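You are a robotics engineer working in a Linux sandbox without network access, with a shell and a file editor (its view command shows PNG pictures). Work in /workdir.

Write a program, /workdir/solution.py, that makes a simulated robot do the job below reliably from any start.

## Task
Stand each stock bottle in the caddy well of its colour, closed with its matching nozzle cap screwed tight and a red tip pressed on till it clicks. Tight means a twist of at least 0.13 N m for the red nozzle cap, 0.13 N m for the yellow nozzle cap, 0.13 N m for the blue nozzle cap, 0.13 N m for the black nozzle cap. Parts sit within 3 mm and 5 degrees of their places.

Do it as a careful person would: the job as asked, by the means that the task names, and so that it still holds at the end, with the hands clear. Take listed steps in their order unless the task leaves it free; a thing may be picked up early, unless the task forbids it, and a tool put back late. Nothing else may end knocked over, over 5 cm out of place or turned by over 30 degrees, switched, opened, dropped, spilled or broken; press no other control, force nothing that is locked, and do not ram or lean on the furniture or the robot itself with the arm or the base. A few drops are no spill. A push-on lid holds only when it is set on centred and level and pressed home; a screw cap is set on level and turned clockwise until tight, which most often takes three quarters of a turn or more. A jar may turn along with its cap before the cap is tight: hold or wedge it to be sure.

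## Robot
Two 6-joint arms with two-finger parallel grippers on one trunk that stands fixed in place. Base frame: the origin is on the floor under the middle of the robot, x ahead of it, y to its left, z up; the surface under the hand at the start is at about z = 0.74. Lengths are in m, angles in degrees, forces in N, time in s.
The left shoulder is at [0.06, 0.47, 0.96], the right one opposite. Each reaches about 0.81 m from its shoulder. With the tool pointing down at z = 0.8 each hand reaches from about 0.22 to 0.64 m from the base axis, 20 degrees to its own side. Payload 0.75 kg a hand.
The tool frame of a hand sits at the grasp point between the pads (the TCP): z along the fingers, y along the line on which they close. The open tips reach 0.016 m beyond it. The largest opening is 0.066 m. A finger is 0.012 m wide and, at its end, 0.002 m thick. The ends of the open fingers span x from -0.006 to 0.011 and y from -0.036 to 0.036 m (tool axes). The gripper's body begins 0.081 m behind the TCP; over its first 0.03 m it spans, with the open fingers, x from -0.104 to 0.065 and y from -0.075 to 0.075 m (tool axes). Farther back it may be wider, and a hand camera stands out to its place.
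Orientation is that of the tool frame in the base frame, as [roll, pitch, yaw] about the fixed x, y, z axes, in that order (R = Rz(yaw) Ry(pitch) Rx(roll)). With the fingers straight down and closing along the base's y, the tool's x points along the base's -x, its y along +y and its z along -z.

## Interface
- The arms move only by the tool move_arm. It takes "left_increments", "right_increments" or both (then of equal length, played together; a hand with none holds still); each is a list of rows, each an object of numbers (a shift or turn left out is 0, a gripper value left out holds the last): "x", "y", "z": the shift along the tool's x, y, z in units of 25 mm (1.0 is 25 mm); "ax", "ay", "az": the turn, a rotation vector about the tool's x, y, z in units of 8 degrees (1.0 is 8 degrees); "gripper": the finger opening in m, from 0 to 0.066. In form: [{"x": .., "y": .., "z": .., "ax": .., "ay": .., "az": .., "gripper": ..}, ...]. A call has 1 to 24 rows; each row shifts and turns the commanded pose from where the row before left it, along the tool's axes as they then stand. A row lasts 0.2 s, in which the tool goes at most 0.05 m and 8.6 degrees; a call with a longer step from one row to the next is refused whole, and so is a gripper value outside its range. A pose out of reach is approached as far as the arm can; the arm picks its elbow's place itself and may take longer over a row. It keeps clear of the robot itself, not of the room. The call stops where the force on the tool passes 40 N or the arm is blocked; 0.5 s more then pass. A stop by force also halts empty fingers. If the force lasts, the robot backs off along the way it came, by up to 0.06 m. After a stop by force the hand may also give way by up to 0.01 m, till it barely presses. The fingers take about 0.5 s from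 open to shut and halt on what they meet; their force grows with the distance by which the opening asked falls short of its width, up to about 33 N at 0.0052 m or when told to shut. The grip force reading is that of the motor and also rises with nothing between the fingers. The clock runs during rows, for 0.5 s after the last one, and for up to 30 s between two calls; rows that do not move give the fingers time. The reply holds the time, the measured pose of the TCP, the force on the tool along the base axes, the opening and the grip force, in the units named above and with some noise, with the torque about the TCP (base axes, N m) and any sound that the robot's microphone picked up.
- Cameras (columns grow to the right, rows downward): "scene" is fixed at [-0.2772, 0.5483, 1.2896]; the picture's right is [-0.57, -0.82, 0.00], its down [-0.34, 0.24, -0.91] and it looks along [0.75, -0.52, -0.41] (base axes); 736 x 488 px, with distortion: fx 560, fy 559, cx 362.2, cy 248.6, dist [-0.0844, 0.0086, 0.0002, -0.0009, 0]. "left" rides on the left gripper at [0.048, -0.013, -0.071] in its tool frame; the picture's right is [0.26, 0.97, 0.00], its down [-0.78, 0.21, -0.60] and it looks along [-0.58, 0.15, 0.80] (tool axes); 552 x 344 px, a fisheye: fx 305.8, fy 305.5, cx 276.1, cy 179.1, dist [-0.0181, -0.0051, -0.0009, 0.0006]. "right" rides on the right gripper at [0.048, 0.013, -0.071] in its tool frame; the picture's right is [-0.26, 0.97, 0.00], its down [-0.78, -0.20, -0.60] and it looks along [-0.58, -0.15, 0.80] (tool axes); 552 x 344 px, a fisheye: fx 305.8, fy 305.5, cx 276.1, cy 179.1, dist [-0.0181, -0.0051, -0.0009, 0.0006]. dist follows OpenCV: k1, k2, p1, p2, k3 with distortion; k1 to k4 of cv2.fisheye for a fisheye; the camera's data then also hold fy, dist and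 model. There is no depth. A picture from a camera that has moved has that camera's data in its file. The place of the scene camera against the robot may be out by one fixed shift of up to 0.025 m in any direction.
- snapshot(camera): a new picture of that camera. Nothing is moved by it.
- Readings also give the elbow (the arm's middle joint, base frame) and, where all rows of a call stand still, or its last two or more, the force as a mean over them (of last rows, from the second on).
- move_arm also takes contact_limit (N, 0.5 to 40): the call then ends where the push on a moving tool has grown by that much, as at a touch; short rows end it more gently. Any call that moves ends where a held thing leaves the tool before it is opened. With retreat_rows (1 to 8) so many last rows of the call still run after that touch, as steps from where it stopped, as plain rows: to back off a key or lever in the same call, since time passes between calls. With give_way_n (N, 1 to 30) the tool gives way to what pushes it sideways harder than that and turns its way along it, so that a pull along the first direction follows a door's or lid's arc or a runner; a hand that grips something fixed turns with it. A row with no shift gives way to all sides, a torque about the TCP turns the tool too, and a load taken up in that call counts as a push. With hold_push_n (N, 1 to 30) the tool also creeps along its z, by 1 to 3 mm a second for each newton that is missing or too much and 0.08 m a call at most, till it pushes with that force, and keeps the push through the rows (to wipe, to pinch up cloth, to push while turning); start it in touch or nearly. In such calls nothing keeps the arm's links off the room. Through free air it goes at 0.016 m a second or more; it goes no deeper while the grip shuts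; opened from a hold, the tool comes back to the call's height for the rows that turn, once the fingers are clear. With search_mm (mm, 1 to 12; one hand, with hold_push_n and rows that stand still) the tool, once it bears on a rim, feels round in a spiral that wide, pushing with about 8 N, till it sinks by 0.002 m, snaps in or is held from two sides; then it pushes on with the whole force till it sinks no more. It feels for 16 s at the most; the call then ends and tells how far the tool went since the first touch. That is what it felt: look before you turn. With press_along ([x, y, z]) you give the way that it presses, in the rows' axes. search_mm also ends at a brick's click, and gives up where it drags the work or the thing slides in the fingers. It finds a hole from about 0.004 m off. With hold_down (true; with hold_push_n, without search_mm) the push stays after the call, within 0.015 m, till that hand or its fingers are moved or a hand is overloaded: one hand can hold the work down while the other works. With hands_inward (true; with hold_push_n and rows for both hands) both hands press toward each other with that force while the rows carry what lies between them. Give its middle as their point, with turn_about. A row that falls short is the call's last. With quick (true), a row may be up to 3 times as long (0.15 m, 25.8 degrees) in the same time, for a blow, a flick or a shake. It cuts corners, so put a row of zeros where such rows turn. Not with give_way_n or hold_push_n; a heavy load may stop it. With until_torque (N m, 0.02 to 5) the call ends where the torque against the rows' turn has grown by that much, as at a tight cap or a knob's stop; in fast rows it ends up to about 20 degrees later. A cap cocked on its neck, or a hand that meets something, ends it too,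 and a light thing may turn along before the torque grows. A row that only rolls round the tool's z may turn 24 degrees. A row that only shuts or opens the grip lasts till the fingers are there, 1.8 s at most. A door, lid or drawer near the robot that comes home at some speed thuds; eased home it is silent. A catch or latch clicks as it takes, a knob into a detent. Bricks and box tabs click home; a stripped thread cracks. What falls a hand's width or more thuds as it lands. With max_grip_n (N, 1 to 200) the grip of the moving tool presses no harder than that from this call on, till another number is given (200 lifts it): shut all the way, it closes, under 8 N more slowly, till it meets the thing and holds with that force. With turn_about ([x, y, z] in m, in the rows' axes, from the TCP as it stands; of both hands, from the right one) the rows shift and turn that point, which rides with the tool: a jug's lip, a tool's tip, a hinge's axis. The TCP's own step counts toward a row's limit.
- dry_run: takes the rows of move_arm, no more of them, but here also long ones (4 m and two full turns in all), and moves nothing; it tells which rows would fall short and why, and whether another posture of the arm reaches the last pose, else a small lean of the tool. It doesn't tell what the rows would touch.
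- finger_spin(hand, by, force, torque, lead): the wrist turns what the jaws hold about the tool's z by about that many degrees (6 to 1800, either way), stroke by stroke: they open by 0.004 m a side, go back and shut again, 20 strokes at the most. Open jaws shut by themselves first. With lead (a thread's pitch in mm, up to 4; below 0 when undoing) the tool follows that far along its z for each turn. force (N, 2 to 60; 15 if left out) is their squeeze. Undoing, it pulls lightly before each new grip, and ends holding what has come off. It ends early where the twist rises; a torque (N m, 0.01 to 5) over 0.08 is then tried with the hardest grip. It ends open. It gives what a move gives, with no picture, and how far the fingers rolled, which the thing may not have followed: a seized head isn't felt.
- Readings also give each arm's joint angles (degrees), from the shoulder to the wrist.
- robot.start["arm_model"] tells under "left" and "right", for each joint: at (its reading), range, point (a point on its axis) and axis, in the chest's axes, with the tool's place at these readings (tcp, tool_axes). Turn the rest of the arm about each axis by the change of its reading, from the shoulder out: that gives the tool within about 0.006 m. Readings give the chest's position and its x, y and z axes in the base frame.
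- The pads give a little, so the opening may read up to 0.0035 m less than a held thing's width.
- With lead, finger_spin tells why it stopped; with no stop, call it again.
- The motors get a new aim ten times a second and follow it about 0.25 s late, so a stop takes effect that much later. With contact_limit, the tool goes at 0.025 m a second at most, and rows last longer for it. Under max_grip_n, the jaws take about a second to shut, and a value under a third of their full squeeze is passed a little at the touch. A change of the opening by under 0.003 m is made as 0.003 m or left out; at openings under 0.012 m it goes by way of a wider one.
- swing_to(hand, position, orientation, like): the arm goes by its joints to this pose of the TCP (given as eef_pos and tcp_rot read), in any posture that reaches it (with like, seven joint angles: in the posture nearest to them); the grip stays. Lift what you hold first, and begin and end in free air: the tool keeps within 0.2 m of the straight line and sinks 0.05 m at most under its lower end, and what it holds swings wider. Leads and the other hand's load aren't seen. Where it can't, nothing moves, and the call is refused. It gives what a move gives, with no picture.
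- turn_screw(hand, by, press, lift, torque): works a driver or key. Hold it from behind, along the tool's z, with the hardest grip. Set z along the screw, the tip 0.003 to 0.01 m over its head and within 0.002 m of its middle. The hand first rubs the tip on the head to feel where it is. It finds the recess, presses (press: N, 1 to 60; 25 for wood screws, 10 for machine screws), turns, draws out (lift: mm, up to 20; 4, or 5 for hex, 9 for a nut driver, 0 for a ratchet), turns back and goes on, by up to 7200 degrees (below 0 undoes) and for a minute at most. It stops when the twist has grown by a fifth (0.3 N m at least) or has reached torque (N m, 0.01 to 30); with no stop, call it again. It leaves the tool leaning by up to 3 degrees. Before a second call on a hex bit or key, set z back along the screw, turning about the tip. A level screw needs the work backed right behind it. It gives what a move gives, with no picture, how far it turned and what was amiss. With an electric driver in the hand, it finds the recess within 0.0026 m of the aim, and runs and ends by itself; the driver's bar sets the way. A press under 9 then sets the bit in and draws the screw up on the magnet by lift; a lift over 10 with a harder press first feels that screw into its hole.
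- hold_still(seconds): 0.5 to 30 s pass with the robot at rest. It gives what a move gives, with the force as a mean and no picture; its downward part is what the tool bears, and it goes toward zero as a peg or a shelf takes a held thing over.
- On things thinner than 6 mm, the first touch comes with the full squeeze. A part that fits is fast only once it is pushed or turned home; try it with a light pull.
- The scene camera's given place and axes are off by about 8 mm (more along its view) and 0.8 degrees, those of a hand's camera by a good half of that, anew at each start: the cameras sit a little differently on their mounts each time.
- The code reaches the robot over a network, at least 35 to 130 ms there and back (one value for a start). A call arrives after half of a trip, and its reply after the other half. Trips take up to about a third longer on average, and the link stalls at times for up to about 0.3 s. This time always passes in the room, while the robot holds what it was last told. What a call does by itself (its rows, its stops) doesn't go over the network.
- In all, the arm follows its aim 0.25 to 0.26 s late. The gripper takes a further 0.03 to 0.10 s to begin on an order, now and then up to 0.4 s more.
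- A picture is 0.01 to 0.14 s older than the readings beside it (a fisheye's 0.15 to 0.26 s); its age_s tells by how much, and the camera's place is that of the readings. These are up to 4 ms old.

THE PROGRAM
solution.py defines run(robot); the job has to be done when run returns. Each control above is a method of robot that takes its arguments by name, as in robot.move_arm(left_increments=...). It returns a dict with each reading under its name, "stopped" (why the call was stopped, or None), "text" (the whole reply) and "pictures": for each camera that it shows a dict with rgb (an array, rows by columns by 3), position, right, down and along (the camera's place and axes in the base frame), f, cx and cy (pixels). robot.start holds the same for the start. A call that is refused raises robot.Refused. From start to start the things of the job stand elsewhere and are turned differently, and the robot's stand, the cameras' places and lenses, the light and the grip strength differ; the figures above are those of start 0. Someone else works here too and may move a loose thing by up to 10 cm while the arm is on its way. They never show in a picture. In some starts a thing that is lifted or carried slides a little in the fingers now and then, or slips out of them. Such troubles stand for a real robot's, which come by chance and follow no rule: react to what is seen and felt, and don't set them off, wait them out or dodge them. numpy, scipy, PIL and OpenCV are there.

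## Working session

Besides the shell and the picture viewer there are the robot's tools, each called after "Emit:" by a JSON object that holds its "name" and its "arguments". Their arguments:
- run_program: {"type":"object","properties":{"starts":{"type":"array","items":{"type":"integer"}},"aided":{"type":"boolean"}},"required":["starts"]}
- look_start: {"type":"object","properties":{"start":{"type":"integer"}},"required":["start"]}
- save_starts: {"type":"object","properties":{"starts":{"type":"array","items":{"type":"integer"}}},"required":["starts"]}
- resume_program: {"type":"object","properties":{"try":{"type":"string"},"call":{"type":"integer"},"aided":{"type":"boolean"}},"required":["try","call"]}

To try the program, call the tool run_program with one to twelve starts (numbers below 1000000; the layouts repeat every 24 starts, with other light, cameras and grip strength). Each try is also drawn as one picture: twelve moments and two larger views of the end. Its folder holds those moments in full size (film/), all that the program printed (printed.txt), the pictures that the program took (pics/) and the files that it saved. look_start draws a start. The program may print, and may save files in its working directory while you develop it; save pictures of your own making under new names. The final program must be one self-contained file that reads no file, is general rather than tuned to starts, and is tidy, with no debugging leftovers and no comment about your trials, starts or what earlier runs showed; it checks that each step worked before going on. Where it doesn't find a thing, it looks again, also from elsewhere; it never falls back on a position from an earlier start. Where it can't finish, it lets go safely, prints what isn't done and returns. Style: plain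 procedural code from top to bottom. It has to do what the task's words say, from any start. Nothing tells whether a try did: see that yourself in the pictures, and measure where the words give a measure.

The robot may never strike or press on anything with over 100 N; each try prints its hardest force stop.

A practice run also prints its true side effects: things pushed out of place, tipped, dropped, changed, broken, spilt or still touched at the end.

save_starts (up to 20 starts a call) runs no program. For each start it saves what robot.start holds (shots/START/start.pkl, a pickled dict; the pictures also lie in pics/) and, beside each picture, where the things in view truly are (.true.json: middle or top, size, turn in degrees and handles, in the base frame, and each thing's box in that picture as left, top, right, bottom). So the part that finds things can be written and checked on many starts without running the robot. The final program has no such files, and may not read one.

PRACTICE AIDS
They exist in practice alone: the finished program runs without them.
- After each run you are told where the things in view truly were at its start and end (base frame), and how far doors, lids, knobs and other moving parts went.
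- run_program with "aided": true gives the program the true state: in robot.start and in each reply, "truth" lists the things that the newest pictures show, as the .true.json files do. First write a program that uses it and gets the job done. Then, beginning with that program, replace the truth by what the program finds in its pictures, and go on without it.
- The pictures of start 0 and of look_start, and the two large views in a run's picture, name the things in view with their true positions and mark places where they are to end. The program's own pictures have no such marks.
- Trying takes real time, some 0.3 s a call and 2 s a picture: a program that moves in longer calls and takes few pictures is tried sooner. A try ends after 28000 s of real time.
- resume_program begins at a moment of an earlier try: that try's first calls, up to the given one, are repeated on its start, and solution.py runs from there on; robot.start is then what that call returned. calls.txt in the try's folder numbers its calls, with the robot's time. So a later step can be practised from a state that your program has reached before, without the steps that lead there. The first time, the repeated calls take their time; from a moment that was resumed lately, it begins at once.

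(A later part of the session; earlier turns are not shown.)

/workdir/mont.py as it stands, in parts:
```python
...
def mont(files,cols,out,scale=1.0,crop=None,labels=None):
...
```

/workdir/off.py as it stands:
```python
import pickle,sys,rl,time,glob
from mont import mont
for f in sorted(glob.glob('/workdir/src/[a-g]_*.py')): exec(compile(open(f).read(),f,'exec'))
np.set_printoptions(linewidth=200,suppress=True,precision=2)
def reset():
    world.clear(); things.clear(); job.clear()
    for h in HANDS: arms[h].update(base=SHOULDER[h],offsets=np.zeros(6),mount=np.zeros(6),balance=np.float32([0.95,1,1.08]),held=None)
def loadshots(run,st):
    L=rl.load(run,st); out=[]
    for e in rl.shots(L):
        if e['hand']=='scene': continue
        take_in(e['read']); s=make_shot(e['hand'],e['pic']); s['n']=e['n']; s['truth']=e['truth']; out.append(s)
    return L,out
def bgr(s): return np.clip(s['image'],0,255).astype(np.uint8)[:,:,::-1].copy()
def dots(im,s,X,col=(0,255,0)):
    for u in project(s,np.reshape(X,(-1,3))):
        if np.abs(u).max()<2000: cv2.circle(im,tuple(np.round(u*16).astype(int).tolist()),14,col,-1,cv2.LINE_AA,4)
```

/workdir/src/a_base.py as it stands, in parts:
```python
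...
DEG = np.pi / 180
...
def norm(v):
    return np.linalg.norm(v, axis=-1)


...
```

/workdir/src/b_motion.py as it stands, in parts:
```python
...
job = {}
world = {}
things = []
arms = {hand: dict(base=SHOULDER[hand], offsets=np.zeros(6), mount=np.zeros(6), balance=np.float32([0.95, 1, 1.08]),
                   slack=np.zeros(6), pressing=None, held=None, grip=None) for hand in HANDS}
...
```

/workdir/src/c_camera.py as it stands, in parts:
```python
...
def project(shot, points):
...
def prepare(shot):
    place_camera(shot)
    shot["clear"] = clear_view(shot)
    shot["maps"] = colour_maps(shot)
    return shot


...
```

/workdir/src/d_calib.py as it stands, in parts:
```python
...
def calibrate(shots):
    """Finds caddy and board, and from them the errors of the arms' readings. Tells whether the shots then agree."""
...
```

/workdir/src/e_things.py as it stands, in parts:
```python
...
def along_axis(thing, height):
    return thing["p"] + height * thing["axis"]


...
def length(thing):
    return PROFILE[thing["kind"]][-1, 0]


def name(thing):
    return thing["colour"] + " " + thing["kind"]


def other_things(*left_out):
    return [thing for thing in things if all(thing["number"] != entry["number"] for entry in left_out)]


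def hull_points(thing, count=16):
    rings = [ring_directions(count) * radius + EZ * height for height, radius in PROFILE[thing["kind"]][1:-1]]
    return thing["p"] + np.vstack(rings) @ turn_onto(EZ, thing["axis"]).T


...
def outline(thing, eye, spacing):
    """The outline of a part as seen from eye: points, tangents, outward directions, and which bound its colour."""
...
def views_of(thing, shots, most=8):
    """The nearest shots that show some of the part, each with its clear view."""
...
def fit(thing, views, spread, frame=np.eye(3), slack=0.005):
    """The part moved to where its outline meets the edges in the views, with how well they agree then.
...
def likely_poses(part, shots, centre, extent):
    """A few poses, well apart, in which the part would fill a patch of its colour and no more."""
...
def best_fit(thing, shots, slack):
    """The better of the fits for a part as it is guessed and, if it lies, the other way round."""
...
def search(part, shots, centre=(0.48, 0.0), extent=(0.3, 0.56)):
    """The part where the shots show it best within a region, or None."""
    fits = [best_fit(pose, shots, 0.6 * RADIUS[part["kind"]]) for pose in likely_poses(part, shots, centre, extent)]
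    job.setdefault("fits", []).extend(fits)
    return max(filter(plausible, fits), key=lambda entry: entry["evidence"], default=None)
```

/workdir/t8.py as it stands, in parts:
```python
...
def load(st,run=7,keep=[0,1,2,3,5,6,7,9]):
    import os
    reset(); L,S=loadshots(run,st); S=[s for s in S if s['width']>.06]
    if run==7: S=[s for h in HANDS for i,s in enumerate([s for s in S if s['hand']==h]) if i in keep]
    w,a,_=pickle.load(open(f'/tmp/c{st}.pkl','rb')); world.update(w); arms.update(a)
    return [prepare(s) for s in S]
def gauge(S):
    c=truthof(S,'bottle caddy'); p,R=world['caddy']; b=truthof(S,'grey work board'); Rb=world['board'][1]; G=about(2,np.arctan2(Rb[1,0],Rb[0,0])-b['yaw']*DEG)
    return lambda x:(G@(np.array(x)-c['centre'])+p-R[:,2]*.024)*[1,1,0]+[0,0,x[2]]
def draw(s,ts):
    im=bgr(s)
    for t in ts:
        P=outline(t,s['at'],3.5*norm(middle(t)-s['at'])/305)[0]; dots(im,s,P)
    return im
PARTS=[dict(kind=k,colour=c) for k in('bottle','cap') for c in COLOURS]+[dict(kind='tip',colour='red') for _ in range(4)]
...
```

Emit:
{"name": "run_program", "arguments": {"starts": [84,85,86,87,89,90,91,92,93,94,95,73], "aided": true}}

```text
start 84: the program ran to its end; ended at 112 s after 55 calls; force stops 0; side effects: none; picture: runs/015_start84/film.png
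truly, at the start (base frame, m): bottle caddy middle [0.543, -0.115, 0.773], turned -90.0 degrees; red stock bottle middle [0.595, 0.309, 0.765], turned 0.0 degrees; yellow stock bottle middle [0.472, 0.193, 0.83], turned 51.0 degrees; blue stock bottle middle [0.662, 0.079, 0.808], turned 76.0 degrees; black stock bottle middle [0.449, 0.107, 0.83], turned 135.0 degrees; red nozzle cap middle [0.531, -0.333, 0.766], turned 87.0 degrees; red nozzle tip middle [0.448, -0.132, 0.755], turned 10.0 degrees; yellow nozzle cap middle [0.392, -0.367, 0.762], turned -41.0 degrees; red nozzle tip middle [0.379, -0.148, 0.746], turned 138.0 degrees; blue nozzle cap middle [0.46, -0.32, 0.766], turned 90.0 degrees; red nozzle tip middle [0.415, -0.09, 0.755], turned 98.0 degrees; black nozzle cap middle [0.529, -0.389, 0.766], turned -79.0 degrees; red nozzle tip middle [0.441, -0.264, 0.755], turned 29.0 degrees; grey work board middle [0.505, -0.115, 0.744], turned -90.0 degrees
truly, at the end (base frame, m): bottle caddy middle [0.543, -0.115, 0.773], turned -90.0 degrees; red stock bottle middle [0.595, 0.309, 0.765], turned 0.0 degrees; yellow stock bottle middle [0.472, 0.193, 0.83], turned 51.0 degrees; blue stock bottle middle [0.662, 0.079, 0.808], turned 76.0 degrees; black stock bottle middle [0.449, 0.107, 0.83], turned 135.0 degrees; red nozzle cap middle [0.531, -0.333, 0.766], turned 87.0 degrees; red nozzle tip middle [0.448, -0.132, 0.755], turned 10.0 degrees; yellow nozzle cap middle [0.392, -0.367, 0.762], turned -41.0 degrees; red nozzle tip middle [0.379, -0.148, 0.746], turned 138.0 degrees; blue nozzle cap middle [0.46, -0.32, 0.766], turned 90.0 degrees; red nozzle tip middle [0.415, -0.09, 0.755], turned 98.0 degrees; black nozzle cap middle [0.529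, -0.389, 0.766], turned -79.0 degrees; red nozzle tip middle [0.441, -0.264, 0.755], turned 29.0 degrees
off left 0.28 0.0 [-0.18019139  0.92357431 -2.77663287  0.24842263  1.13310723 -0.41893923]
112.1 True [np.float64(0.9665948275862069), np.float64(0.9768370607028753)]

start 85: the program ran to its end; ended at 111 s after 55 calls; force stops 0; side effects: none; picture: runs/015_start85/film.png
truly, at the start (base frame, m): bottle caddy middle [0.493, -0.115, 0.773], turned -90.0 degrees; red stock bottle middle [0.505, 0.172, 0.83], turned -98.0 degrees; yellow stock bottle middle [0.371, 0.313, 0.765], turned 0.0 degrees; blue stock bottle middle [0.532, 0.098, 0.83], turned -86.0 degrees; black stock bottle middle [0.445, 0.092, 0.83], turned -75.0 degrees; red nozzle cap middle [0.542, -0.322, 0.766], turned -175.0 degrees; red nozzle tip middle [0.332, -0.002, 0.746], turned 164.0 degrees; yellow nozzle cap middle [0.47, -0.411, 0.766], turned 48.0 degrees; red nozzle tip middle [0.343, -0.151, 0.746], turned -112.0 degrees; blue nozzle cap middle [0.301, -0.35, 0.757], turned -113.0 degrees; red nozzle tip middle [0.393, -0.131, 0.755], turned -43.0 degrees; black nozzle cap middle [0.385, -0.342, 0.766], turned -94.0 degrees; red nozzle tip middle [0.361, -0.266, 0.755], turned 20.0 degrees; grey work board middle [0.455, -0.115, 0.744], turned -90.0 degrees; stock leaflet middle [0.711, -0.135, 0.873], turned -89.0 degrees; blue tie-dyed t-shirt middle [0.672, -0.604, 0.772], its own corners (two of the hem, then the upper outer ends) [[0.751, -0.599, 0.741], [0.679, -0.609, 0.741], [0.622, -0.506, 0.741], [0.727, -0.681, 0.741]], the middle of its top edge [0.588, -0.582, 0.745], 20% lying open
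truly, at the end (base frame, m): bottle caddy middle [0.493, -0.115, 0.773], turned -90.0 degrees; red stock bottle middle [0.505, 0.172, 0.83], turned -98.0 degrees; yellow stock bottle middle [0.371, 0.313, 0.765], turned 0.0 degrees; blue stock bottle middle [0.532, 0.098, 0.83], turned -86.0 degrees; black stock bottle middle [0.445, 0.092, 0.83], turned -75.0 degrees; red nozzle cap middle [0.542, -0.322, 0.766], turned -175.0 degrees; red nozzle tip middle [0.332, -0.002, 0.746], turned 164.0 degrees; yellow nozzle cap middle [0.47, -0.411, 0.766], turned 48.0 degrees; red nozzle tip middle [0.343, -0.151, 0.746], turned -112.0 degrees; blue nozzle cap middle [0.301, -0.35, 0.757], turned -113.0 degrees; red nozzle tip middle [0.393, -0.131, 0.755], turned -43.0 degrees; black nozzle cap middle [0.385, -0.342, 0.766], turned -94.0 degrees; red nozzle tip middle [0.361, -0.266, 0.755], turned 20.0 degrees
111.1 True [np.float64(0.9349693251533743), np.float64(0.9866863905325444)]

start 86: the program ran to its end; ended at 111 s after 55 calls; force stops 0; side effects: none; picture: runs/015_start86/film.png
truly, at the start (base frame, m): bottle caddy middle [0.493, -0.015, 0.773], turned -90.0 degrees; red stock bottle middle [0.469, 0.273, 0.83], turned -115.0 degrees; yellow stock bottle middle [0.334, 0.419, 0.766], turned 3.0 degrees; blue stock bottle middle [0.505, 0.189, 0.83], turned -86.0 degrees; black stock bottle middle [0.365, 0.2, 0.83], turned -25.0 degrees; red nozzle cap middle [0.394, -0.237, 0.766], turned 134.0 degrees; red nozzle tip middle [0.408, 0.114, 0.755], turned 66.0 degrees; yellow nozzle cap middle [0.47, -0.299, 0.766], turned 16.0 degrees; red nozzle tip middle [0.392, -0.051, 0.755], turned 30.0 degrees; blue nozzle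 cap middle [0.313, -0.235, 0.757], turned -43.0 degrees; red nozzle tip middle [0.367, 0.014, 0.755], turned 33.0 degrees; black nozzle cap middle [0.571, -0.245, 0.762], turned 163.0 degrees; red nozzle tip middle [0.528, -0.187, 0.755], turned 110.0 degrees; grey work board middle [0.455, -0.015, 0.744], turned -90.0 degrees; stock leaflet middle [0.737, 0.091, 0.873], turned -109.0 degrees
truly, at the end (base frame, m): bottle caddy middle [0.493, -0.015, 0.773], turned -90.0 degrees; red stock bottle middle [0.469, 0.273, 0.83], turned -115.0 degrees; yellow stock bottle middle [0.334, 0.419, 0.766], turned 3.0 degrees; blue stock bottle middle [0.505, 0.189, 0.83], turned -86.0 degrees; black stock bottle middle [0.365, 0.2, 0.83], turned -25.0 degrees; red nozzle cap middle [0.394, -0.237, 0.766], turned 134.0 degrees; red nozzle tip middle [0.408, 0.114, 0.755], turned 66.0 degrees; yellow nozzle cap middle [0.47, -0.299, 0.766], turned 16.0 degrees; red nozzle tip middle [0.392, -0.051, 0.755], turned 30.0 degrees; blue nozzle cap middle [0.313, -0.235, 0.757], turned -43.0 degrees; red nozzle tip middle [0.367, 0.014, 0.755], turned 33.0 degrees; black nozzle cap middle [0.571, -0.245, 0.762], turned 163.0 degrees; red nozzle tip middle [0.528, -0.187, 0.755], turned 110.0 degrees
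111.1 True [np.float64(0.9561567164179104), np.float64(0.9943820224719101)]

start 87: the program ran to its end; ended at 112 s after 55 calls; force stops 0; side effects: none; picture: runs/015_start87/film.png
truly, at the start (base frame, m): bottle caddy middle [0.493, -0.07, 0.773], turned -90.0 degrees; red stock bottle middle [0.507, 0.217, 0.83], turned -98.0 degrees; yellow stock bottle middle [0.423, 0.23, 0.83], turned -91.0 degrees; blue stock bottle middle [0.506, 0.134, 0.83], turned -86.0 degrees; black stock bottle middle [0.406, 0.135, 0.83], turned -80.0 degrees; red nozzle cap middle [0.339, -0.361, 0.762], turned -59.0 degrees; red nozzle tip middle [0.367, -0.084, 0.755], turned 30.0 degrees; yellow nozzle cap middle [0.501, -0.363, 0.766], turned 152.0 degrees; red nozzle tip middle [0.416, -0.06, 0.755], turned 75.0 degrees; blue nozzle cap middle [0.43, -0.323, 0.766], turned 90.0 degrees; red nozzle tip middle [0.309, -0.047, 0.746], turned 124.0 degrees; black nozzle cap middle [0.551, -0.274, 0.766], turned 126.0 degrees; red nozzle tip middle [0.42, -0.204, 0.755], turned 52.0 degrees; grey work board middle [0.455, -0.069, 0.744], turned -90.0 degrees
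truly, at the end (base frame, m): bottle caddy middle [0.493, -0.07, 0.773], turned -90.0 degrees; red stock bottle middle [0.507, 0.217, 0.83], turned -98.0 degrees; yellow stock bottle middle [0.423, 0.23, 0.83], turned -91.0 degrees; blue stock bottle middle [0.506, 0.134, 0.83], turned -86.0 degrees; black stock bottle middle [0.406, 0.135, 0.83], turned -80.0 degrees; red nozzle cap middle [0.339, -0.361, 0.762], turned -59.0 degrees; red nozzle tip middle [0.367, -0.084, 0.755], turned 30.0 degrees; yellow nozzle cap middle [0.501, -0.363, 0.766], turned 152.0 degrees; red nozzle tip middle [0.416, -0.06, 0.755], turned 75.0 degrees; blue nozzle cap middle [0.43, -0.323, 0.766], turned 90.0 degrees; red nozzle tip middle [0.309, -0.047, 0.746], turned 124.0 degrees; black nozzle cap middle [0.551, -0.274, 0.766], turned 126.0 degrees; red nozzle tip middle [0.42, -0.204, 0.755], turned 52.0 degrees
112.3 True [np.float64(0.9471502590673575), np.float64(0.9867256637168141)]

start 89: the program ran to its end; ended at 113 s after 55 calls; force stops 0; side effects: none; picture: runs/015_start89/film.png
truly, at the start (base frame, m): bottle caddy middle [0.493, -0.065, 0.773], turned -90.0 degrees; red stock bottle middle [0.511, 0.364, 0.765], turned -179.0 degrees; yellow stock bottle middle [0.37, 0.228, 0.83], turned -82.0 degrees; blue stock bottle middle [0.672, 0.135, 0.765], turned 89.0 degrees; black stock bottle middle [0.405, 0.139, 0.83], turned -80.0 degrees; red nozzle cap middle [0.544, -0.345, 0.766], turned 138.0 degrees; red nozzle tip middle [0.343, -0.025, 0.746], turned -140.0 degrees; yellow nozzle cap middle [0.454, -0.284, 0.766], turned -87.0 degrees; red nozzle tip middle [0.343, 0.089, 0.746], turned 156.0 degrees; blue nozzle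 cap middle [0.514, -0.285, 0.766], turned 0.0 degrees; red nozzle tip middle [0.34, -0.086, 0.746], turned -155.0 degrees; black nozzle cap middle [0.3, -0.289, 0.757], turned 82.0 degrees; red nozzle tip middle [0.377, -0.125, 0.755], turned 27.0 degrees; grey work board middle [0.455, -0.065, 0.744], turned -90.0 degrees; stock leaflet middle [0.747, -0.105, 0.873], turned -90.0 degrees
truly, at the end (base frame, m): bottle caddy middle [0.493, -0.065, 0.773], turned -90.0 degrees; red stock bottle middle [0.511, 0.364, 0.765], turned -179.0 degrees; yellow stock bottle middle [0.37, 0.228, 0.83], turned -82.0 degrees; blue stock bottle middle [0.672, 0.135, 0.765], turned 89.0 degrees; black stock bottle middle [0.405, 0.139, 0.83], turned -80.0 degrees; red nozzle cap middle [0.544, -0.345, 0.766], turned 138.0 degrees; red nozzle tip middle [0.343, -0.025, 0.746], turned -140.0 degrees; yellow nozzle cap middle [0.454, -0.284, 0.766], turned -87.0 degrees; red nozzle tip middle [0.343, 0.089, 0.746], turned 156.0 degrees; blue nozzle cap middle [0.514, -0.285, 0.766], turned 0.0 degrees; red nozzle tip middle [0.34, -0.086, 0.746], turned -155.0 degrees; black nozzle cap middle [0.3, -0.289, 0.757], turned 82.0 degrees; red nozzle tip middle [0.377, -0.125, 0.755], turned 27.0 degrees
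off left 0.49 0.43 [-0.25419494  0.06636991 -0.697941    1.6500717   0.40702207 -1.48243133]
113.2 True [np.float64(0.9776186213070726), np.float64(0.9797449362340586)]

start 90: the program ran to its end; ended at 115 s after 55 calls; force stops 0; side effects: none; picture: runs/015_start90/film.png
truly, at the start (base frame, m): bottle caddy middle [0.496, -0.014, 0.773], turned -92.0 degrees; red stock bottle middle [0.518, 0.273, 0.83], turned -100.0 degrees; yellow stock bottle middle [0.395, 0.292, 0.83], turned -71.0 degrees; blue stock bottle middle [0.515, 0.19, 0.83], turned -88.0 degrees; black stock bottle middle [0.415, 0.194, 0.83], turned -82.0 degrees; red nozzle cap middle [0.382, -0.304, 0.766], turned -105.0 degrees; red nozzle tip middle [0.376, -0.031, 0.755], turned -52.0 degrees; yellow nozzle cap middle [0.516, -0.287, 0.766], turned 103.0 degrees; red nozzle tip middle [0.371, 0.137, 0.755], turned -149.0 degrees; blue nozzle cap middle [0.455, -0.254, 0.766], turned -105.0 degrees; red nozzle tip middle [0.406, -0.026, 0.755], turned 119.0 degrees; black nozzle cap middle [0.533, -0.218, 0.766], turned 107.0 degrees; red nozzle tip middle [0.359, -0.144, 0.755], turned -114.0 degrees; grey work board middle [0.458, -0.012, 0.744], turned -92.0 degrees
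truly, at the end (base frame, m): bottle caddy middle [0.496, -0.014, 0.773], turned -92.0 degrees; red stock bottle middle [0.518, 0.273, 0.83], turned -100.0 degrees; yellow stock bottle middle [0.395, 0.292, 0.83], turned -71.0 degrees; blue stock bottle middle [0.515, 0.19, 0.83], turned -88.0 degrees; black stock bottle middle [0.415, 0.194, 0.83], turned -82.0 degrees; red nozzle cap middle [0.382, -0.304, 0.766], turned -105.0 degrees; red nozzle tip middle [0.376, -0.031, 0.755], turned -52.0 degrees; yellow nozzle cap middle [0.516, -0.287, 0.766], turned 103.0 degrees; red nozzle tip middle [0.371, 0.137, 0.755], turned -149.0 degrees; blue nozzle cap middle [0.455, -0.254, 0.766], turned -105.0 degrees; red nozzle tip middle [0.406, -0.026, 0.755], turned 119.0 degrees; black nozzle cap middle [0.533, -0.218, 0.766], turned 107.0 degrees; red nozzle tip middle [0.359, -0.144, 0.755], turned -114.0 degrees
114.8 True [np.float64(0.9578947368421052), np.float64(0.9832953682611997)]

start 91: the program ran to its end; ended at 111 s after 55 calls; force stops 0; side effects: none; picture: runs/015_start91/film.png
truly, at the start (base frame, m): bottle caddy middle [0.543, -0.115, 0.773], turned -90.0 degrees; red stock bottle middle [0.712, 0.235, 0.766], turned -89.0 degrees; yellow stock bottle middle [0.437, 0.186, 0.83], turned -85.0 degrees; blue stock bottle middle [0.492, 0.095, 0.83], turned 71.0 degrees; black stock bottle middle [0.526, 0.318, 0.765], turned 0.0 degrees; red nozzle cap middle [0.476, -0.411, 0.766], turned -80.0 degrees; red nozzle tip middle [0.393, -0.148, 0.746], turned 160.0 degrees; yellow nozzle cap middle [0.358, -0.375, 0.757], turned -37.0 degrees; red nozzle tip middle [0.427, -0.146, 0.755], turned 9.0 degrees; blue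 nozzle cap middle [0.539, -0.405, 0.766], turned -50.0 degrees; red nozzle tip middle [0.432, -0.028, 0.755], turned -20.0 degrees; black nozzle cap middle [0.622, -0.355, 0.762], turned -131.0 degrees; red nozzle tip middle [0.428, 0.049, 0.755], turned 124.0 degrees; grey work board middle [0.505, -0.115, 0.744], turned -90.0 degrees; blue tie-dyed t-shirt middle [0.722, -0.604, 0.772], its own corners (two of the hem, then the upper outer ends) [[0.801, -0.599, 0.741], [0.729, -0.609, 0.741], [0.672, -0.506, 0.741], [0.777, -0.681, 0.741]], the middle of its top edge [0.638, -0.582, 0.745], 20% lying open; stock leaflet middle [0.777, -0.109, 0.873], turned -87.0 degrees
truly, at the end (base frame, m): bottle caddy middle [0.543, -0.115, 0.773], turned -90.0 degrees; red stock bottle middle [0.712, 0.235, 0.766], turned -89.0 degrees; yellow stock bottle middle [0.437, 0.186, 0.83], turned -85.0 degrees; blue stock bottle middle [0.492, 0.095, 0.83], turned 71.0 degrees; black stock bottle middle [0.526, 0.318, 0.765], turned 0.0 degrees; red nozzle cap middle [0.476, -0.411, 0.766], turned -80.0 degrees; red nozzle tip middle [0.393, -0.148, 0.746], turned 160.0 degrees; yellow nozzle cap middle [0.358, -0.375, 0.757], turned -37.0 degrees; red nozzle tip middle [0.427, -0.146, 0.755], turned 9.0 degrees; blue nozzle cap middle [0.539, -0.405, 0.766], turned -50.0 degrees; red nozzle tip middle [0.432, -0.028, 0.755], turned -20.0 degrees; black nozzle cap middle [0.622, -0.355, 0.762], turned -131.0 degrees; red nozzle tip middle [0.428, 0.049, 0.755], turned 124.0 degrees
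111.0 True [np.float64(0.9202733485193622), np.float64(0.9741727199354318)]

start 92: the program ran to its end; ended at 114 s after 55 calls; force stops 0; side effects: none; picture: runs/015_start92/film.png
truly, at the start (base frame, m): bottle caddy middle [0.443, -0.065, 0.773], turned -90.0 degrees; red stock bottle middle [0.455, 0.36, 0.766], turned 0.0 degrees; yellow stock bottle middle [0.402, 0.361, 0.766], turned 179.0 degrees; blue stock bottle middle [0.45, 0.178, 0.83], turned -101.0 degrees; black stock bottle middle [0.308, 0.167, 0.83], turned 44.0 degrees; red nozzle cap middle [0.289, -0.293, 0.762], turned -71.0 degrees; red nozzle tip middle [0.344, 0.086, 0.755], turned 82.0 degrees; yellow nozzle cap middle [0.442, -0.304, 0.766], turned 103.0 degrees; red nozzle tip middle [0.372, -0.018, 0.755], turned 64.0 degrees; blue nozzle cap middle [0.376, -0.36, 0.766], turned -172.0 degrees; red nozzle tip middle [0.298, -0.018, 0.751], turned 147.0 degrees; black nozzle cap middle [0.521, -0.353, 0.762], turned -142.0 degrees; red nozzle tip middle [0.311, -0.236, 0.755], turned -2.0 degrees; grey work board middle [0.405, -0.065, 0.744], turned -90.0 degrees; stock leaflet middle [0.694, -0.05, 0.873], turned -71.0 degrees
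truly, at the end (base frame, m): bottle caddy middle [0.443, -0.065, 0.773], turned -90.0 degrees; red stock bottle middle [0.455, 0.36, 0.766], turned 0.0 degrees; yellow stock bottle middle [0.402, 0.361, 0.766], turned 179.0 degrees; blue stock bottle middle [0.45, 0.178, 0.83], turned -101.0 degrees; black stock bottle middle [0.308, 0.167, 0.83], turned 44.0 degrees; red nozzle cap middle [0.289, -0.293, 0.762], turned -71.0 degrees; red nozzle tip middle [0.344, 0.086, 0.755], turned 82.0 degrees; yellow nozzle cap middle [0.442, -0.304, 0.766], turned 103.0 degrees; red nozzle tip middle [0.372, -0.018, 0.755], turned 64.0 degrees; blue nozzle cap middle [0.376, -0.36, 0.766], turned -172.0 degrees; red nozzle tip middle [0.298, -0.018, 0.751], turned 147.0 degrees; black nozzle cap middle [0.521, -0.353, 0.762], turned -142.0 degrees; red nozzle tip middle [0.311, -0.236, 0.755], turned -2.0 degrees
113.9 True [np.float64(0.9628886659979939), np.float64(0.9929411764705882)]

start 93: the program ran to its end; ended at 111 s after 55 calls; force stops 0; side effects: none; picture: runs/015_start93/film.png
truly, at the start (base frame, m): bottle caddy middle [0.445, -0.066, 0.773], turned -93.0 degrees; red stock bottle middle [0.444, 0.254, 0.83], turned 72.0 degrees; yellow stock bottle middle [0.372, 0.225, 0.83], turned -95.0 degrees; blue stock bottle middle [0.506, 0.131, 0.83], turned 78.0 degrees; black stock bottle middle [0.339, 0.144, 0.83], turned 66.0 degrees; red nozzle cap middle [0.321, -0.333, 0.766], turned 130.0 degrees; red nozzle tip middle [0.382, 0.032, 0.755], turned -113.0 degrees; yellow nozzle cap middle [0.421, -0.364, 0.766], turned -116.0 degrees; red nozzle tip middle [0.324, -0.054, 0.755], turned 57.0 degrees; blue nozzle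 cap middle [0.37, -0.267, 0.766], turned -24.0 degrees; red nozzle tip middle [0.341, 0.032, 0.755], turned -174.0 degrees; black nozzle cap middle [0.473, -0.274, 0.766], turned 87.0 degrees; red nozzle tip middle [0.265, -0.124, 0.746], turned -69.0 degrees; grey work board middle [0.408, -0.064, 0.744], turned -93.0 degrees; stock leaflet middle [0.695, -0.052, 0.873], turned -89.0 degrees
truly, at the end (base frame, m): bottle caddy middle [0.445, -0.066, 0.773], turned -93.0 degrees; red stock bottle middle [0.444, 0.254, 0.83], turned 72.0 degrees; yellow stock bottle middle [0.372, 0.225, 0.83], turned -95.0 degrees; blue stock bottle middle [0.506, 0.131, 0.83], turned 78.0 degrees; black stock bottle middle [0.339, 0.144, 0.83], turned 66.0 degrees; red nozzle cap middle [0.321, -0.333, 0.766], turned 130.0 degrees; red nozzle tip middle [0.382, 0.032, 0.755], turned -113.0 degrees; yellow nozzle cap middle [0.421, -0.364, 0.766], turned -116.0 degrees; red nozzle tip middle [0.324, -0.054, 0.755], turned 57.0 degrees; blue nozzle cap middle [0.37, -0.267, 0.766], turned -24.0 degrees; red nozzle tip middle [0.341, 0.032, 0.755], turned -174.0 degrees; black nozzle cap middle [0.473, -0.274, 0.766], turned 87.0 degrees; red nozzle tip middle [0.265, -0.124, 0.746], turned -69.0 degrees
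110.6 True [np.float64(0.9658385093167702), np.float64(0.9827315541601256)]

start 94: the program ran to its end; ended at 111 s after 55 calls; force stops 0; side effects: none; picture: runs/015_start94/film.png
truly, at the start (base frame, m): bottle caddy middle [0.564, -0.117, 0.773], turned 81.0 degrees; red stock bottle middle [0.53, 0.165, 0.83], turned -7.0 degrees; yellow stock bottle middle [0.391, 0.323, 0.765], turned 1.0 degrees; blue stock bottle middle [0.508, 0.094, 0.83], turned -85.0 degrees; black stock bottle middle [0.415, 0.125, 0.83], turned -125.0 degrees; red nozzle cap middle [0.434, -0.378, 0.766], turned -44.0 degrees; red nozzle tip middle [0.435, -0.132, 0.755], turned -39.0 degrees; yellow nozzle cap middle [0.304, -0.404, 0.757], turned 136.0 degrees; red nozzle tip middle [0.44, 0.014, 0.755], turned -36.0 degrees; blue nozzle cap middle [0.554, -0.402, 0.766], turned 136.0 degrees; red nozzle tip middle [0.414, -0.024, 0.755], turned 72.0 degrees; black nozzle cap middle [0.555, -0.332, 0.766], turned -80.0 degrees; red nozzle tip middle [0.395, -0.249, 0.755], turned 50.0 degrees; grey work board middle [0.461, -0.11, 0.744], turned -89.0 degrees
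truly, at the end (base frame, m): bottle caddy middle [0.564, -0.117, 0.773], turned 81.0 degrees; red stock bottle middle [0.53, 0.165, 0.83], turned -7.0 degrees; yellow stock bottle middle [0.391, 0.323, 0.765], turned 1.0 degrees; blue stock bottle middle [0.508, 0.094, 0.83], turned -85.0 degrees; black stock bottle middle [0.415, 0.125, 0.83], turned -125.0 degrees; red nozzle cap middle [0.434, -0.378, 0.766], turned -44.0 degrees; red nozzle tip middle [0.435, -0.132, 0.755], turned -39.0 degrees; yellow nozzle cap middle [0.304, -0.404, 0.757], turned 136.0 degrees; red nozzle tip middle [0.44, 0.014, 0.755], turned -36.0 degrees; blue nozzle cap middle [0.554, -0.402, 0.766], turned 136.0 degrees; red nozzle tip middle [0.414, -0.024, 0.755], turned 72.0 degrees; black nozzle cap middle [0.555, -0.332, 0.766], turned -80.0 degrees; red nozzle tip middle [0.395, -0.249, 0.755], turned 50.0 degrees
off left 0.28 0.0 [-0.18430896 -0.91674319  1.63564077 -0.29625011 -0.59106269 -0.04204723]
off right 0.56 0.34 [ 0.09245054 -0.27638718  1.53250484 -0.30579583 -0.53293616 -0.37531036]
111.2 True [np.float64(0.9112903225806451), np.float64(0.9660079051383399)]

start 95: the program ran to its end; ended at 111 s after 55 calls; force stops 0; side effects: none; picture: runs/015_start95/film.png
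truly, at the start (base frame, m): bottle caddy middle [0.493, -0.065, 0.773], turned -90.0 degrees; red stock bottle middle [0.482, 0.213, 0.83], turned -111.0 degrees; yellow stock bottle middle [0.393, 0.368, 0.766], turned -180.0 degrees; blue stock bottle middle [0.505, 0.139, 0.83], turned -86.0 degrees; black stock bottle middle [0.362, 0.109, 0.83], turned 174.0 degrees; red nozzle cap middle [0.38, -0.362, 0.766], turned -74.0 degrees; red nozzle tip middle [0.411, 0.005, 0.755], turned 103.0 degrees; yellow nozzle cap middle [0.518, -0.36, 0.766], turned -57.0 degrees; red nozzle tip middle [0.406, -0.057, 0.755], turned 85.0 degrees; blue nozzle cap middle [0.415, -0.295, 0.766], turned -154.0 degrees; red nozzle tip middle [0.36, -0.088, 0.755], turned -3.0 degrees; black nozzle cap middle [0.512, -0.289, 0.766], turned -23.0 degrees; red nozzle tip middle [0.369, -0.259, 0.755], turned 85.0 degrees; grey work board middle [0.455, -0.065, 0.744], turned -90.0 degrees
truly, at the end (base frame, m): bottle caddy middle [0.493, -0.065, 0.773], turned -90.0 degrees; red stock bottle middle [0.482, 0.213, 0.83], turned -111.0 degrees; yellow stock bottle middle [0.393, 0.368, 0.766], turned -180.0 degrees; blue stock bottle middle [0.505, 0.139, 0.83], turned -86.0 degrees; black stock bottle middle [0.362, 0.109, 0.83], turned 174.0 degrees; red nozzle cap middle [0.38, -0.362, 0.766], turned -74.0 degrees; red nozzle tip middle [0.411, 0.005, 0.755], turned 103.0 degrees; yellow nozzle cap middle [0.518, -0.36, 0.766], turned -57.0 degrees; red nozzle tip middle [0.406, -0.057, 0.755], turned 85.0 degrees; blue nozzle cap middle [0.415, -0.295, 0.766], turned -154.0 degrees; red nozzle tip middle [0.36, -0.088, 0.755], turned -3.0 degrees; black nozzle cap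 middle [0.512, -0.289, 0.766], turned -23.0 degrees; red nozzle tip middle [0.369, -0.259, 0.755], turned 85.0 degrees
111.0 True [np.float64(0.9312436804853387), np.float64(0.9860573199070488)]

start 73: the program ran to its end; ended at 111 s after 55 calls; force stops 0; side effects: none; picture: runs/015_start73/film.png
truly, at the start (base frame, m): bottle caddy middle [0.413, -0.133, 0.773], turned 2.0 degrees; red stock bottle middle [0.449, -0.001, 0.83], turned 33.0 degrees; yellow stock bottle middle [0.334, 0.25, 0.83], turned 12.0 degrees; blue stock bottle middle [0.483, 0.144, 0.83], turned 7.0 degrees; black stock bottle middle [0.308, 0.162, 0.83], turned 91.0 degrees; red nozzle cap middle [0.521, -0.342, 0.762], turned -96.0 degrees; red nozzle tip middle [0.308, -0.031, 0.755], turned -77.0 degrees; yellow nozzle cap middle [0.422, -0.319, 0.766], turned 8.0 degrees; red nozzle tip middle [0.284, 0.104, 0.746], turned -158.0 degrees; blue nozzle cap middle [0.286, -0.296, 0.761], turned 97.0 degrees; red nozzle tip middle [0.337, 0.024, 0.755], turned -32.0 degrees; black nozzle cap middle [0.499, -0.277, 0.766], turned -74.0 degrees; red nozzle tip middle [0.328, -0.219, 0.755], turned 34.0 degrees; grey work board middle [0.405, -0.065, 0.744], turned -90.0 degrees; stock leaflet middle [0.683, -0.03, 0.873], turned -89.0 degrees
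truly, at the end (base frame, m): bottle caddy middle [0.413, -0.133, 0.773], turned 2.0 degrees; red stock bottle middle [0.449, -0.001, 0.83], turned 33.0 degrees; yellow stock bottle middle [0.334, 0.25, 0.83], turned 12.0 degrees; blue stock bottle middle [0.483, 0.144, 0.83], turned 7.0 degrees; black stock bottle middle [0.308, 0.162, 0.83], turned 91.0 degrees; red nozzle cap middle [0.521, -0.342, 0.762], turned -96.0 degrees; red nozzle tip middle [0.308, -0.031, 0.755], turned -77.0 degrees; yellow nozzle cap middle [0.422, -0.319, 0.766], turned 8.0 degrees; red nozzle tip middle [0.284, 0.104, 0.746], turned -158.0 degrees; blue nozzle cap middle [0.286, -0.296, 0.761], turned 97.0 degrees; red nozzle tip middle [0.337, 0.024, 0.755], turned -32.0 degrees; black nozzle cap middle [0.499, -0.277, 0.766], turned -74.0 degrees; red nozzle tip middle [0.328, -0.219, 0.755], turned 34.0 degrees
111.0 True [np.float64(0.946927374301676), np.float64(0.9888027562446167)]
```

```bash
cd /workdir && export OMP_NUM_THREADS=1 && cat t3.py && cat > t16.py <<'E'
from t8 import *
def load2(st,run=15):
    import os
    reset(); L,S=loadshots(run,st); f=f'/tmp/c{st}.pkl'
    if not os.path.exists(f):
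        calibrate(S); pickle.dump((world,arms,None),open(f,'wb'))
    w,a,_=pickle.load(open(f,'rb')); world.update(w); arms.update(a)
    return [prepare(s) for s in S]
for p in PARTS: p['riders']=[]
if __name__=='__main__':
  for st in map(int,sys.argv[1:]):
    S=load2(st); to=gauge(S); t0=time.process_time(); out=[]
    T=[t for s in S[::-1] for t in s['truth']]
    for _ in range(2):
      for part in PARTS:
        if len(other_things(part))==len(things):
            t=search(part,S)
            if t: things.append(t)
    for part in PARTS:
        t=([t for t in things if t['number']==part['number']]+[None])[0]
        if t is None: out.append('MISSING '+name(part)); continue
        t.update(best_fit(t,S,.002)); c=along_axis(t,length(t)/2)
        tt=min([x for x in T if x['name'].endswith(t['kind']) and x['name'].startswith(t['colour'])],key=lambda x:norm(to(x['centre'])-c))
        e=(c-to(tt['centre']))*1000
        (norm(e)>2.2 or abs(np.arccos(t['axis'][2])/DEG-tt['tilt'])>5 or t['agreement']<.6) and out.append('%s%s %s t%d/%d a%.2f c%.2f e%d'%(t['colour'][:3],t['kind'][0],np.round(e).astype(int),np.arccos(t['axis'][2])/DEG,tt['tilt'],t['agreement'],t['contrast'],t['evidence'])+(' !!' if norm(e)>5 else ''))
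    pickle.dump(things,open(f'/tmp/th{st}.pkl','wb'))
    print(st,'%.0fs'%(time.process_time()-t0),' | '.join(out),flush=True)
  mont([draw(s,things) for s in S],4,'v/a.png',.9)
E
(python3 t16.py 84 85 86 87 89 90 > /tmp/o1 2>&1 &  python3 t16.py 91 92 93 94 95 73 > /tmp/o2 2>&1; wait); cat /tmp/o1 /tmp/o2
```

```text
from off import *
import json
def truthof(S,name):
    for s in S:
        for t in s['truth'] or []:
            if t['name']==name: return t
def trial(st,keep,run=7,verbose=True):
    reset(); L,S=loadshots(run,st); S=[s for s in S if s['width']>.06]
    S=[s for h in HANDS for i,s in enumerate([s for s in S if s['hand']==h]) if i in keep]
    t0=time.process_time(); ok=calibrate(S); dt=time.process_time()-t0
    if 'caddy' not in world: print(st,'no caddy'); return S
    c,b=truthof(S,'bottle caddy'),truthof(S,'grey work board'); p,R=world['caddy']; pb,Rb=world['board']
    print(st,ok,np.round(job['agreement'],2),'%.1fs'%dt,'caddy',(p-R[:,2]*.024-c['centre'])*1000,'%.1f %.1f'%(wrap(np.arctan2(R[1,0],R[0,0])-c['yaw']*DEG)/DEG,angle_between(R[:,2],EZ)/DEG-c['tilt']),'board',(pb-b['centre'])[:2]*1000,'%.1f'%(np.arctan2(Rb[1,0],Rb[0,0])/DEG-b['yaw']),arms['left']['balance'],arms['right']['balance'])
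    return S
if __name__=='__main__':
    keep=eval(sys.argv[1])
    for st in map(int,sys.argv[2:]): trial(st,keep)
84 21s blub [0 0 3] t49/50 a0.86 c0.96 e692
85 22s redc [ 0  0 -1] t5/0 a0.89 c0.86 e287 | yelc [0 0 0] t5/0 a0.89 c0.93 e305 | redt [0 0 1] t105/93 a0.89 c0.79 e323
86 19s 
87 23s redb [-2  0  0] t0/0 a0.78 c0.67 e422 | yelb [-2 -1  0] t0/0 a0.79 c0.45 e358 | blac [ 2 -1  0] t5/0 a0.89 c0.59 e193
89 19s 
90 23s 
91 19s 
92 21s MISSING black bottle
93 22s MISSING red bottle
94 20s yelb [-2  0  0] t90/90 a0.87 c0.85 e660 | yelc [ 2 -1  0] t0/0 a0.87 c0.94 e241
95 20s 
73 19s MISSING black bottle
```

```bash
cd /workdir && export OMP_NUM_THREADS=1 && cat > t17.py <<'E'
from t16 import *
st=int(sys.argv[1]); S=load2(st); to=gauge(S); things[:]=pickle.load(open(f'/tmp/th{st}.pkl','rb'))
part=[p for p in PARTS if name(p)==sys.argv[2]][0]; things[:]=other_things(part)
T=[t for s in S[::-1] for t in s['truth'] if t['name'].startswith(part['colour']) and t['name'].endswith(part['kind'])]; print(to(T[0]['centre']),T[0]['tilt'])
job['fits']=[]; P=likely_poses(part,S,(0.48,0.0),(0.3,0.56)); search(part,S)
for p,f in zip(P,job['fits']): print(along_axis(p,length(p)/2)*1000,p['axis'],'->',along_axis(f,length(f)/2)*1000,f['axis'],'%.2f %.2f %d'%(f['agreement'],f['contrast'],f['evidence']))
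f=max(job['fits'],key=lambda f:f['evidence']); V=views_of(f,S)
mont([draw(s,[f])//(2-(c>.5)[...,None].astype(np.uint8)) for s,c in V],4,'v/a.png',.8)
E
python3 t17.py 93 'red bottle'; python3 t17.py 73 'black bottle'; python3 t17.py 92 'black bottle'
```

```text
[0.44 0.25 0.83] 0
[442.89 262.96 821.  ] [0. 0. 1.] -> [438.74 251.18 821.16] [0. 0. 1.] 0.57 0.66 312
[431.46 279.81 809.12] [0.   0.77 0.64] -> [435.91 294.5  809.04] [-0.04  0.71  0.7 ] 0.35 0.42 28
[431.46 296.39 765.3 ] [0. 1. 0.] -> [436.02 316.71 765.3 ] [-0.03  1.    0.  ] 0.27 0.29 -61
[442.89 239.24 774.3 ] [0. 1. 0.] -> [440.08 186.32 774.3 ] [ 0.02 -1.   -0.  ] 0.21 0.24 -81
[0.31 0.16 0.83] 0
[305.73 160.09 821.  ] [0. 0. 1.] -> [309.46 162.07 820.93] [0.01 0.   1.  ] 0.59 0.41 241
[202.86 468.7  821.  ] [0. 0. 1.] -> [209.88 472.49 821.  ] [0. 0. 1.] 0.13 0.03 -109
[202.86 320.11 821.  ] [0. 0. 1.] -> [180.9  319.26 821.  ] [0. 0. 1.] 0.24 0.21 -31
[312.18 175.66 809.12] [0.29 0.71 0.64] -> [315.32 184.76 814.46] [0.15 0.53 0.83] 0.42 0.32 73
[214.78 456.78 809.12] [ 0.54 -0.54  0.64] -> [195.48 478.23 780.98] [-0.47  0.63 -0.62] 0.20 0.15 -62
[317.16 149.52 774.3 ] [-0. -1.  0.] -> [318.9  194.51 774.3 ] [-0.  1.  0.] 0.24 0.21 -81
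[0.31 0.17 0.83] 0
[305.73 171.52 821.  ] [0. 0. 1.] -> [311.37 166.81 820.87] [ 0. -0.  1.] 0.62 0.42 262
[202.86   0.07 821.  ] [0. 0. 1.] -> [198.05   2.38 821.  ] [0. 0. 1.] 0.11 0.03 -190
[317.16 176.94 818.12] [0.   0.77 0.64] -> [313.63 176.56 819.53] [0.21 0.71 0.67] 0.30 0.22 -45
[317.16 149.52 774.3 ] [-0. -1.  0.] -> [321.05 203.43 774.3 ] [ 0.01  1.   -0.  ] 0.21 0.19 -115
```

View /workdir/v/a.png

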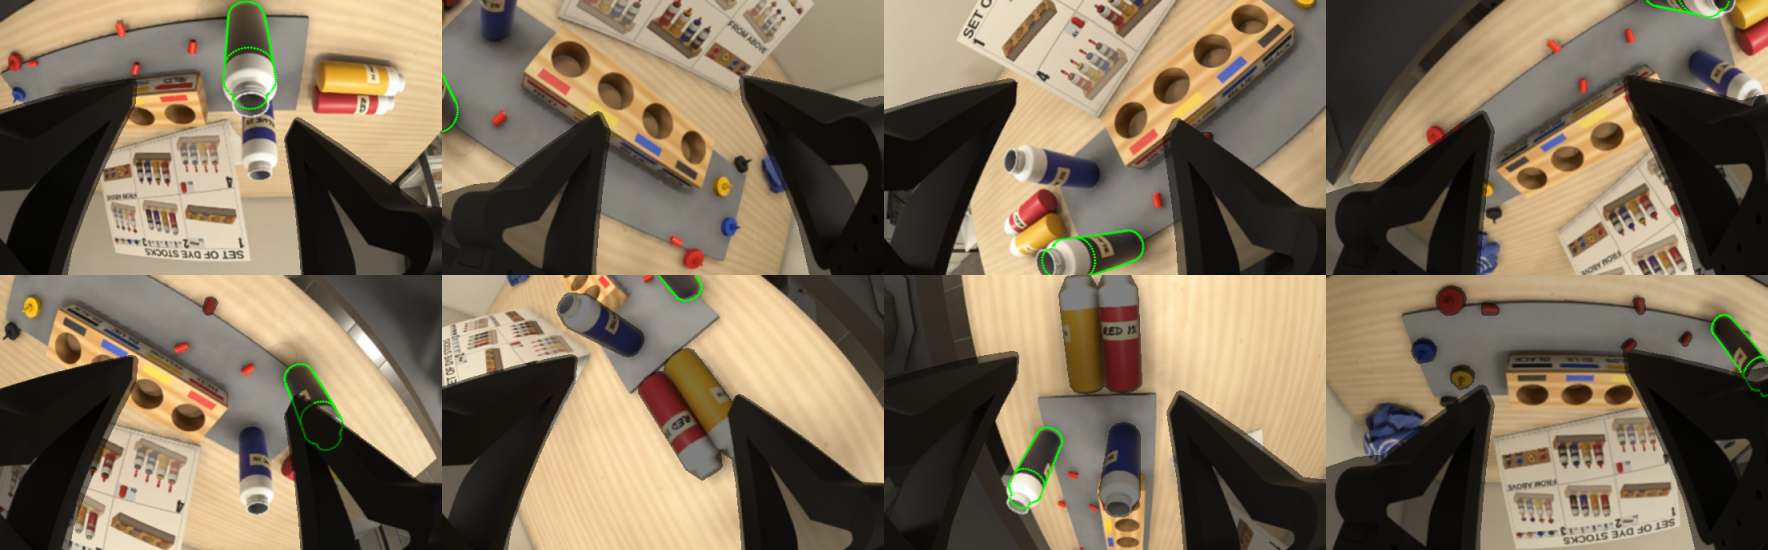

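```bash
cd /workdir && export OMP_NUM_THREADS=1 && cat >> t17.py <<'E'
def crop(s,f,n=400):
    u=project(s,hull_points(f)); c=(u.min(0)+u.max(0))/2; h=max((u.max(0)-u.min(0)).max()*.6,20); k=n/2/h
    im=cv2.warpAffine(bgr(s),np.array([[k,0,n/2-k*c[0]],[0,k,n/2-k*c[1]]]),(n,n),flags=cv2.INTER_CUBIC)
    for p in project(s,outline(f,s['at'],.003)[0]): cv2.circle(im,tuple(np.round((p-c)*k+n/2).astype(int).tolist()),1,(0,255,0),-1)
    return im
mont([crop(s,f) for s,c in V],4,'v/a.png',1,labels=[s['hand']+str(s['n']) for s,c in V])
for v in V:
    g=fit(f,[v],[.01,.01,.0005,.01,.01,.3],slack=.004); print(v[0]['n'],v[0]['at'],(g['p']-f['p'])*1000,g['agreement'])
E
python3 t17.py 92 'black bottle'
```

```text
[0.31 0.17 0.83] 0
[305.73 171.52 821.  ] [0. 0. 1.] -> [311.37 166.81 820.87] [ 0. -0.  1.] 0.62 0.42 262
[202.86   0.07 821.  ] [0. 0. 1.] -> [198.05   2.38 821.  ] [0. 0. 1.] 0.11 0.03 -190
[317.16 176.94 818.12] [0.   0.77 0.64] -> [313.63 176.56 819.53] [0.21 0.71 0.67] 0.30 0.22 -45
[317.16 149.52 774.3 ] [-0. -1.  0.] -> [321.05 203.43 774.3 ] [ 0.01  1.   -0.  ] 0.21 0.19 -115
4 [0.15 0.17 1.06] [ 5.16 -0.77  0.14] 0.7038643042595878
53 [0.28 0.03 1.07] [-0.53 -1.8   0.  ] 0.6932929253787364
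26 [ 0.27 -0.04  1.07] [0.9  4.72 0.19] 0.7941751062340563
44 [0.24 0.02 1.11] [3.3  4.29 0.04] 0.7173775539914626
17 [ 0.23 -0.03  1.1 ] [1.91 4.35 0.04] 0.8248403451154723
20 [0.37 0.46 1.09] [-1.11 -7.67  0.  ] 0.828593135879625
23 [0.48 0.42 1.1 ] [-5.35 -7.75  0.14] 0.8399364425280589
31 [ 0.15 -0.17  1.07] [-0.8  -2.26 -0.03] 0.6086363057350451
```

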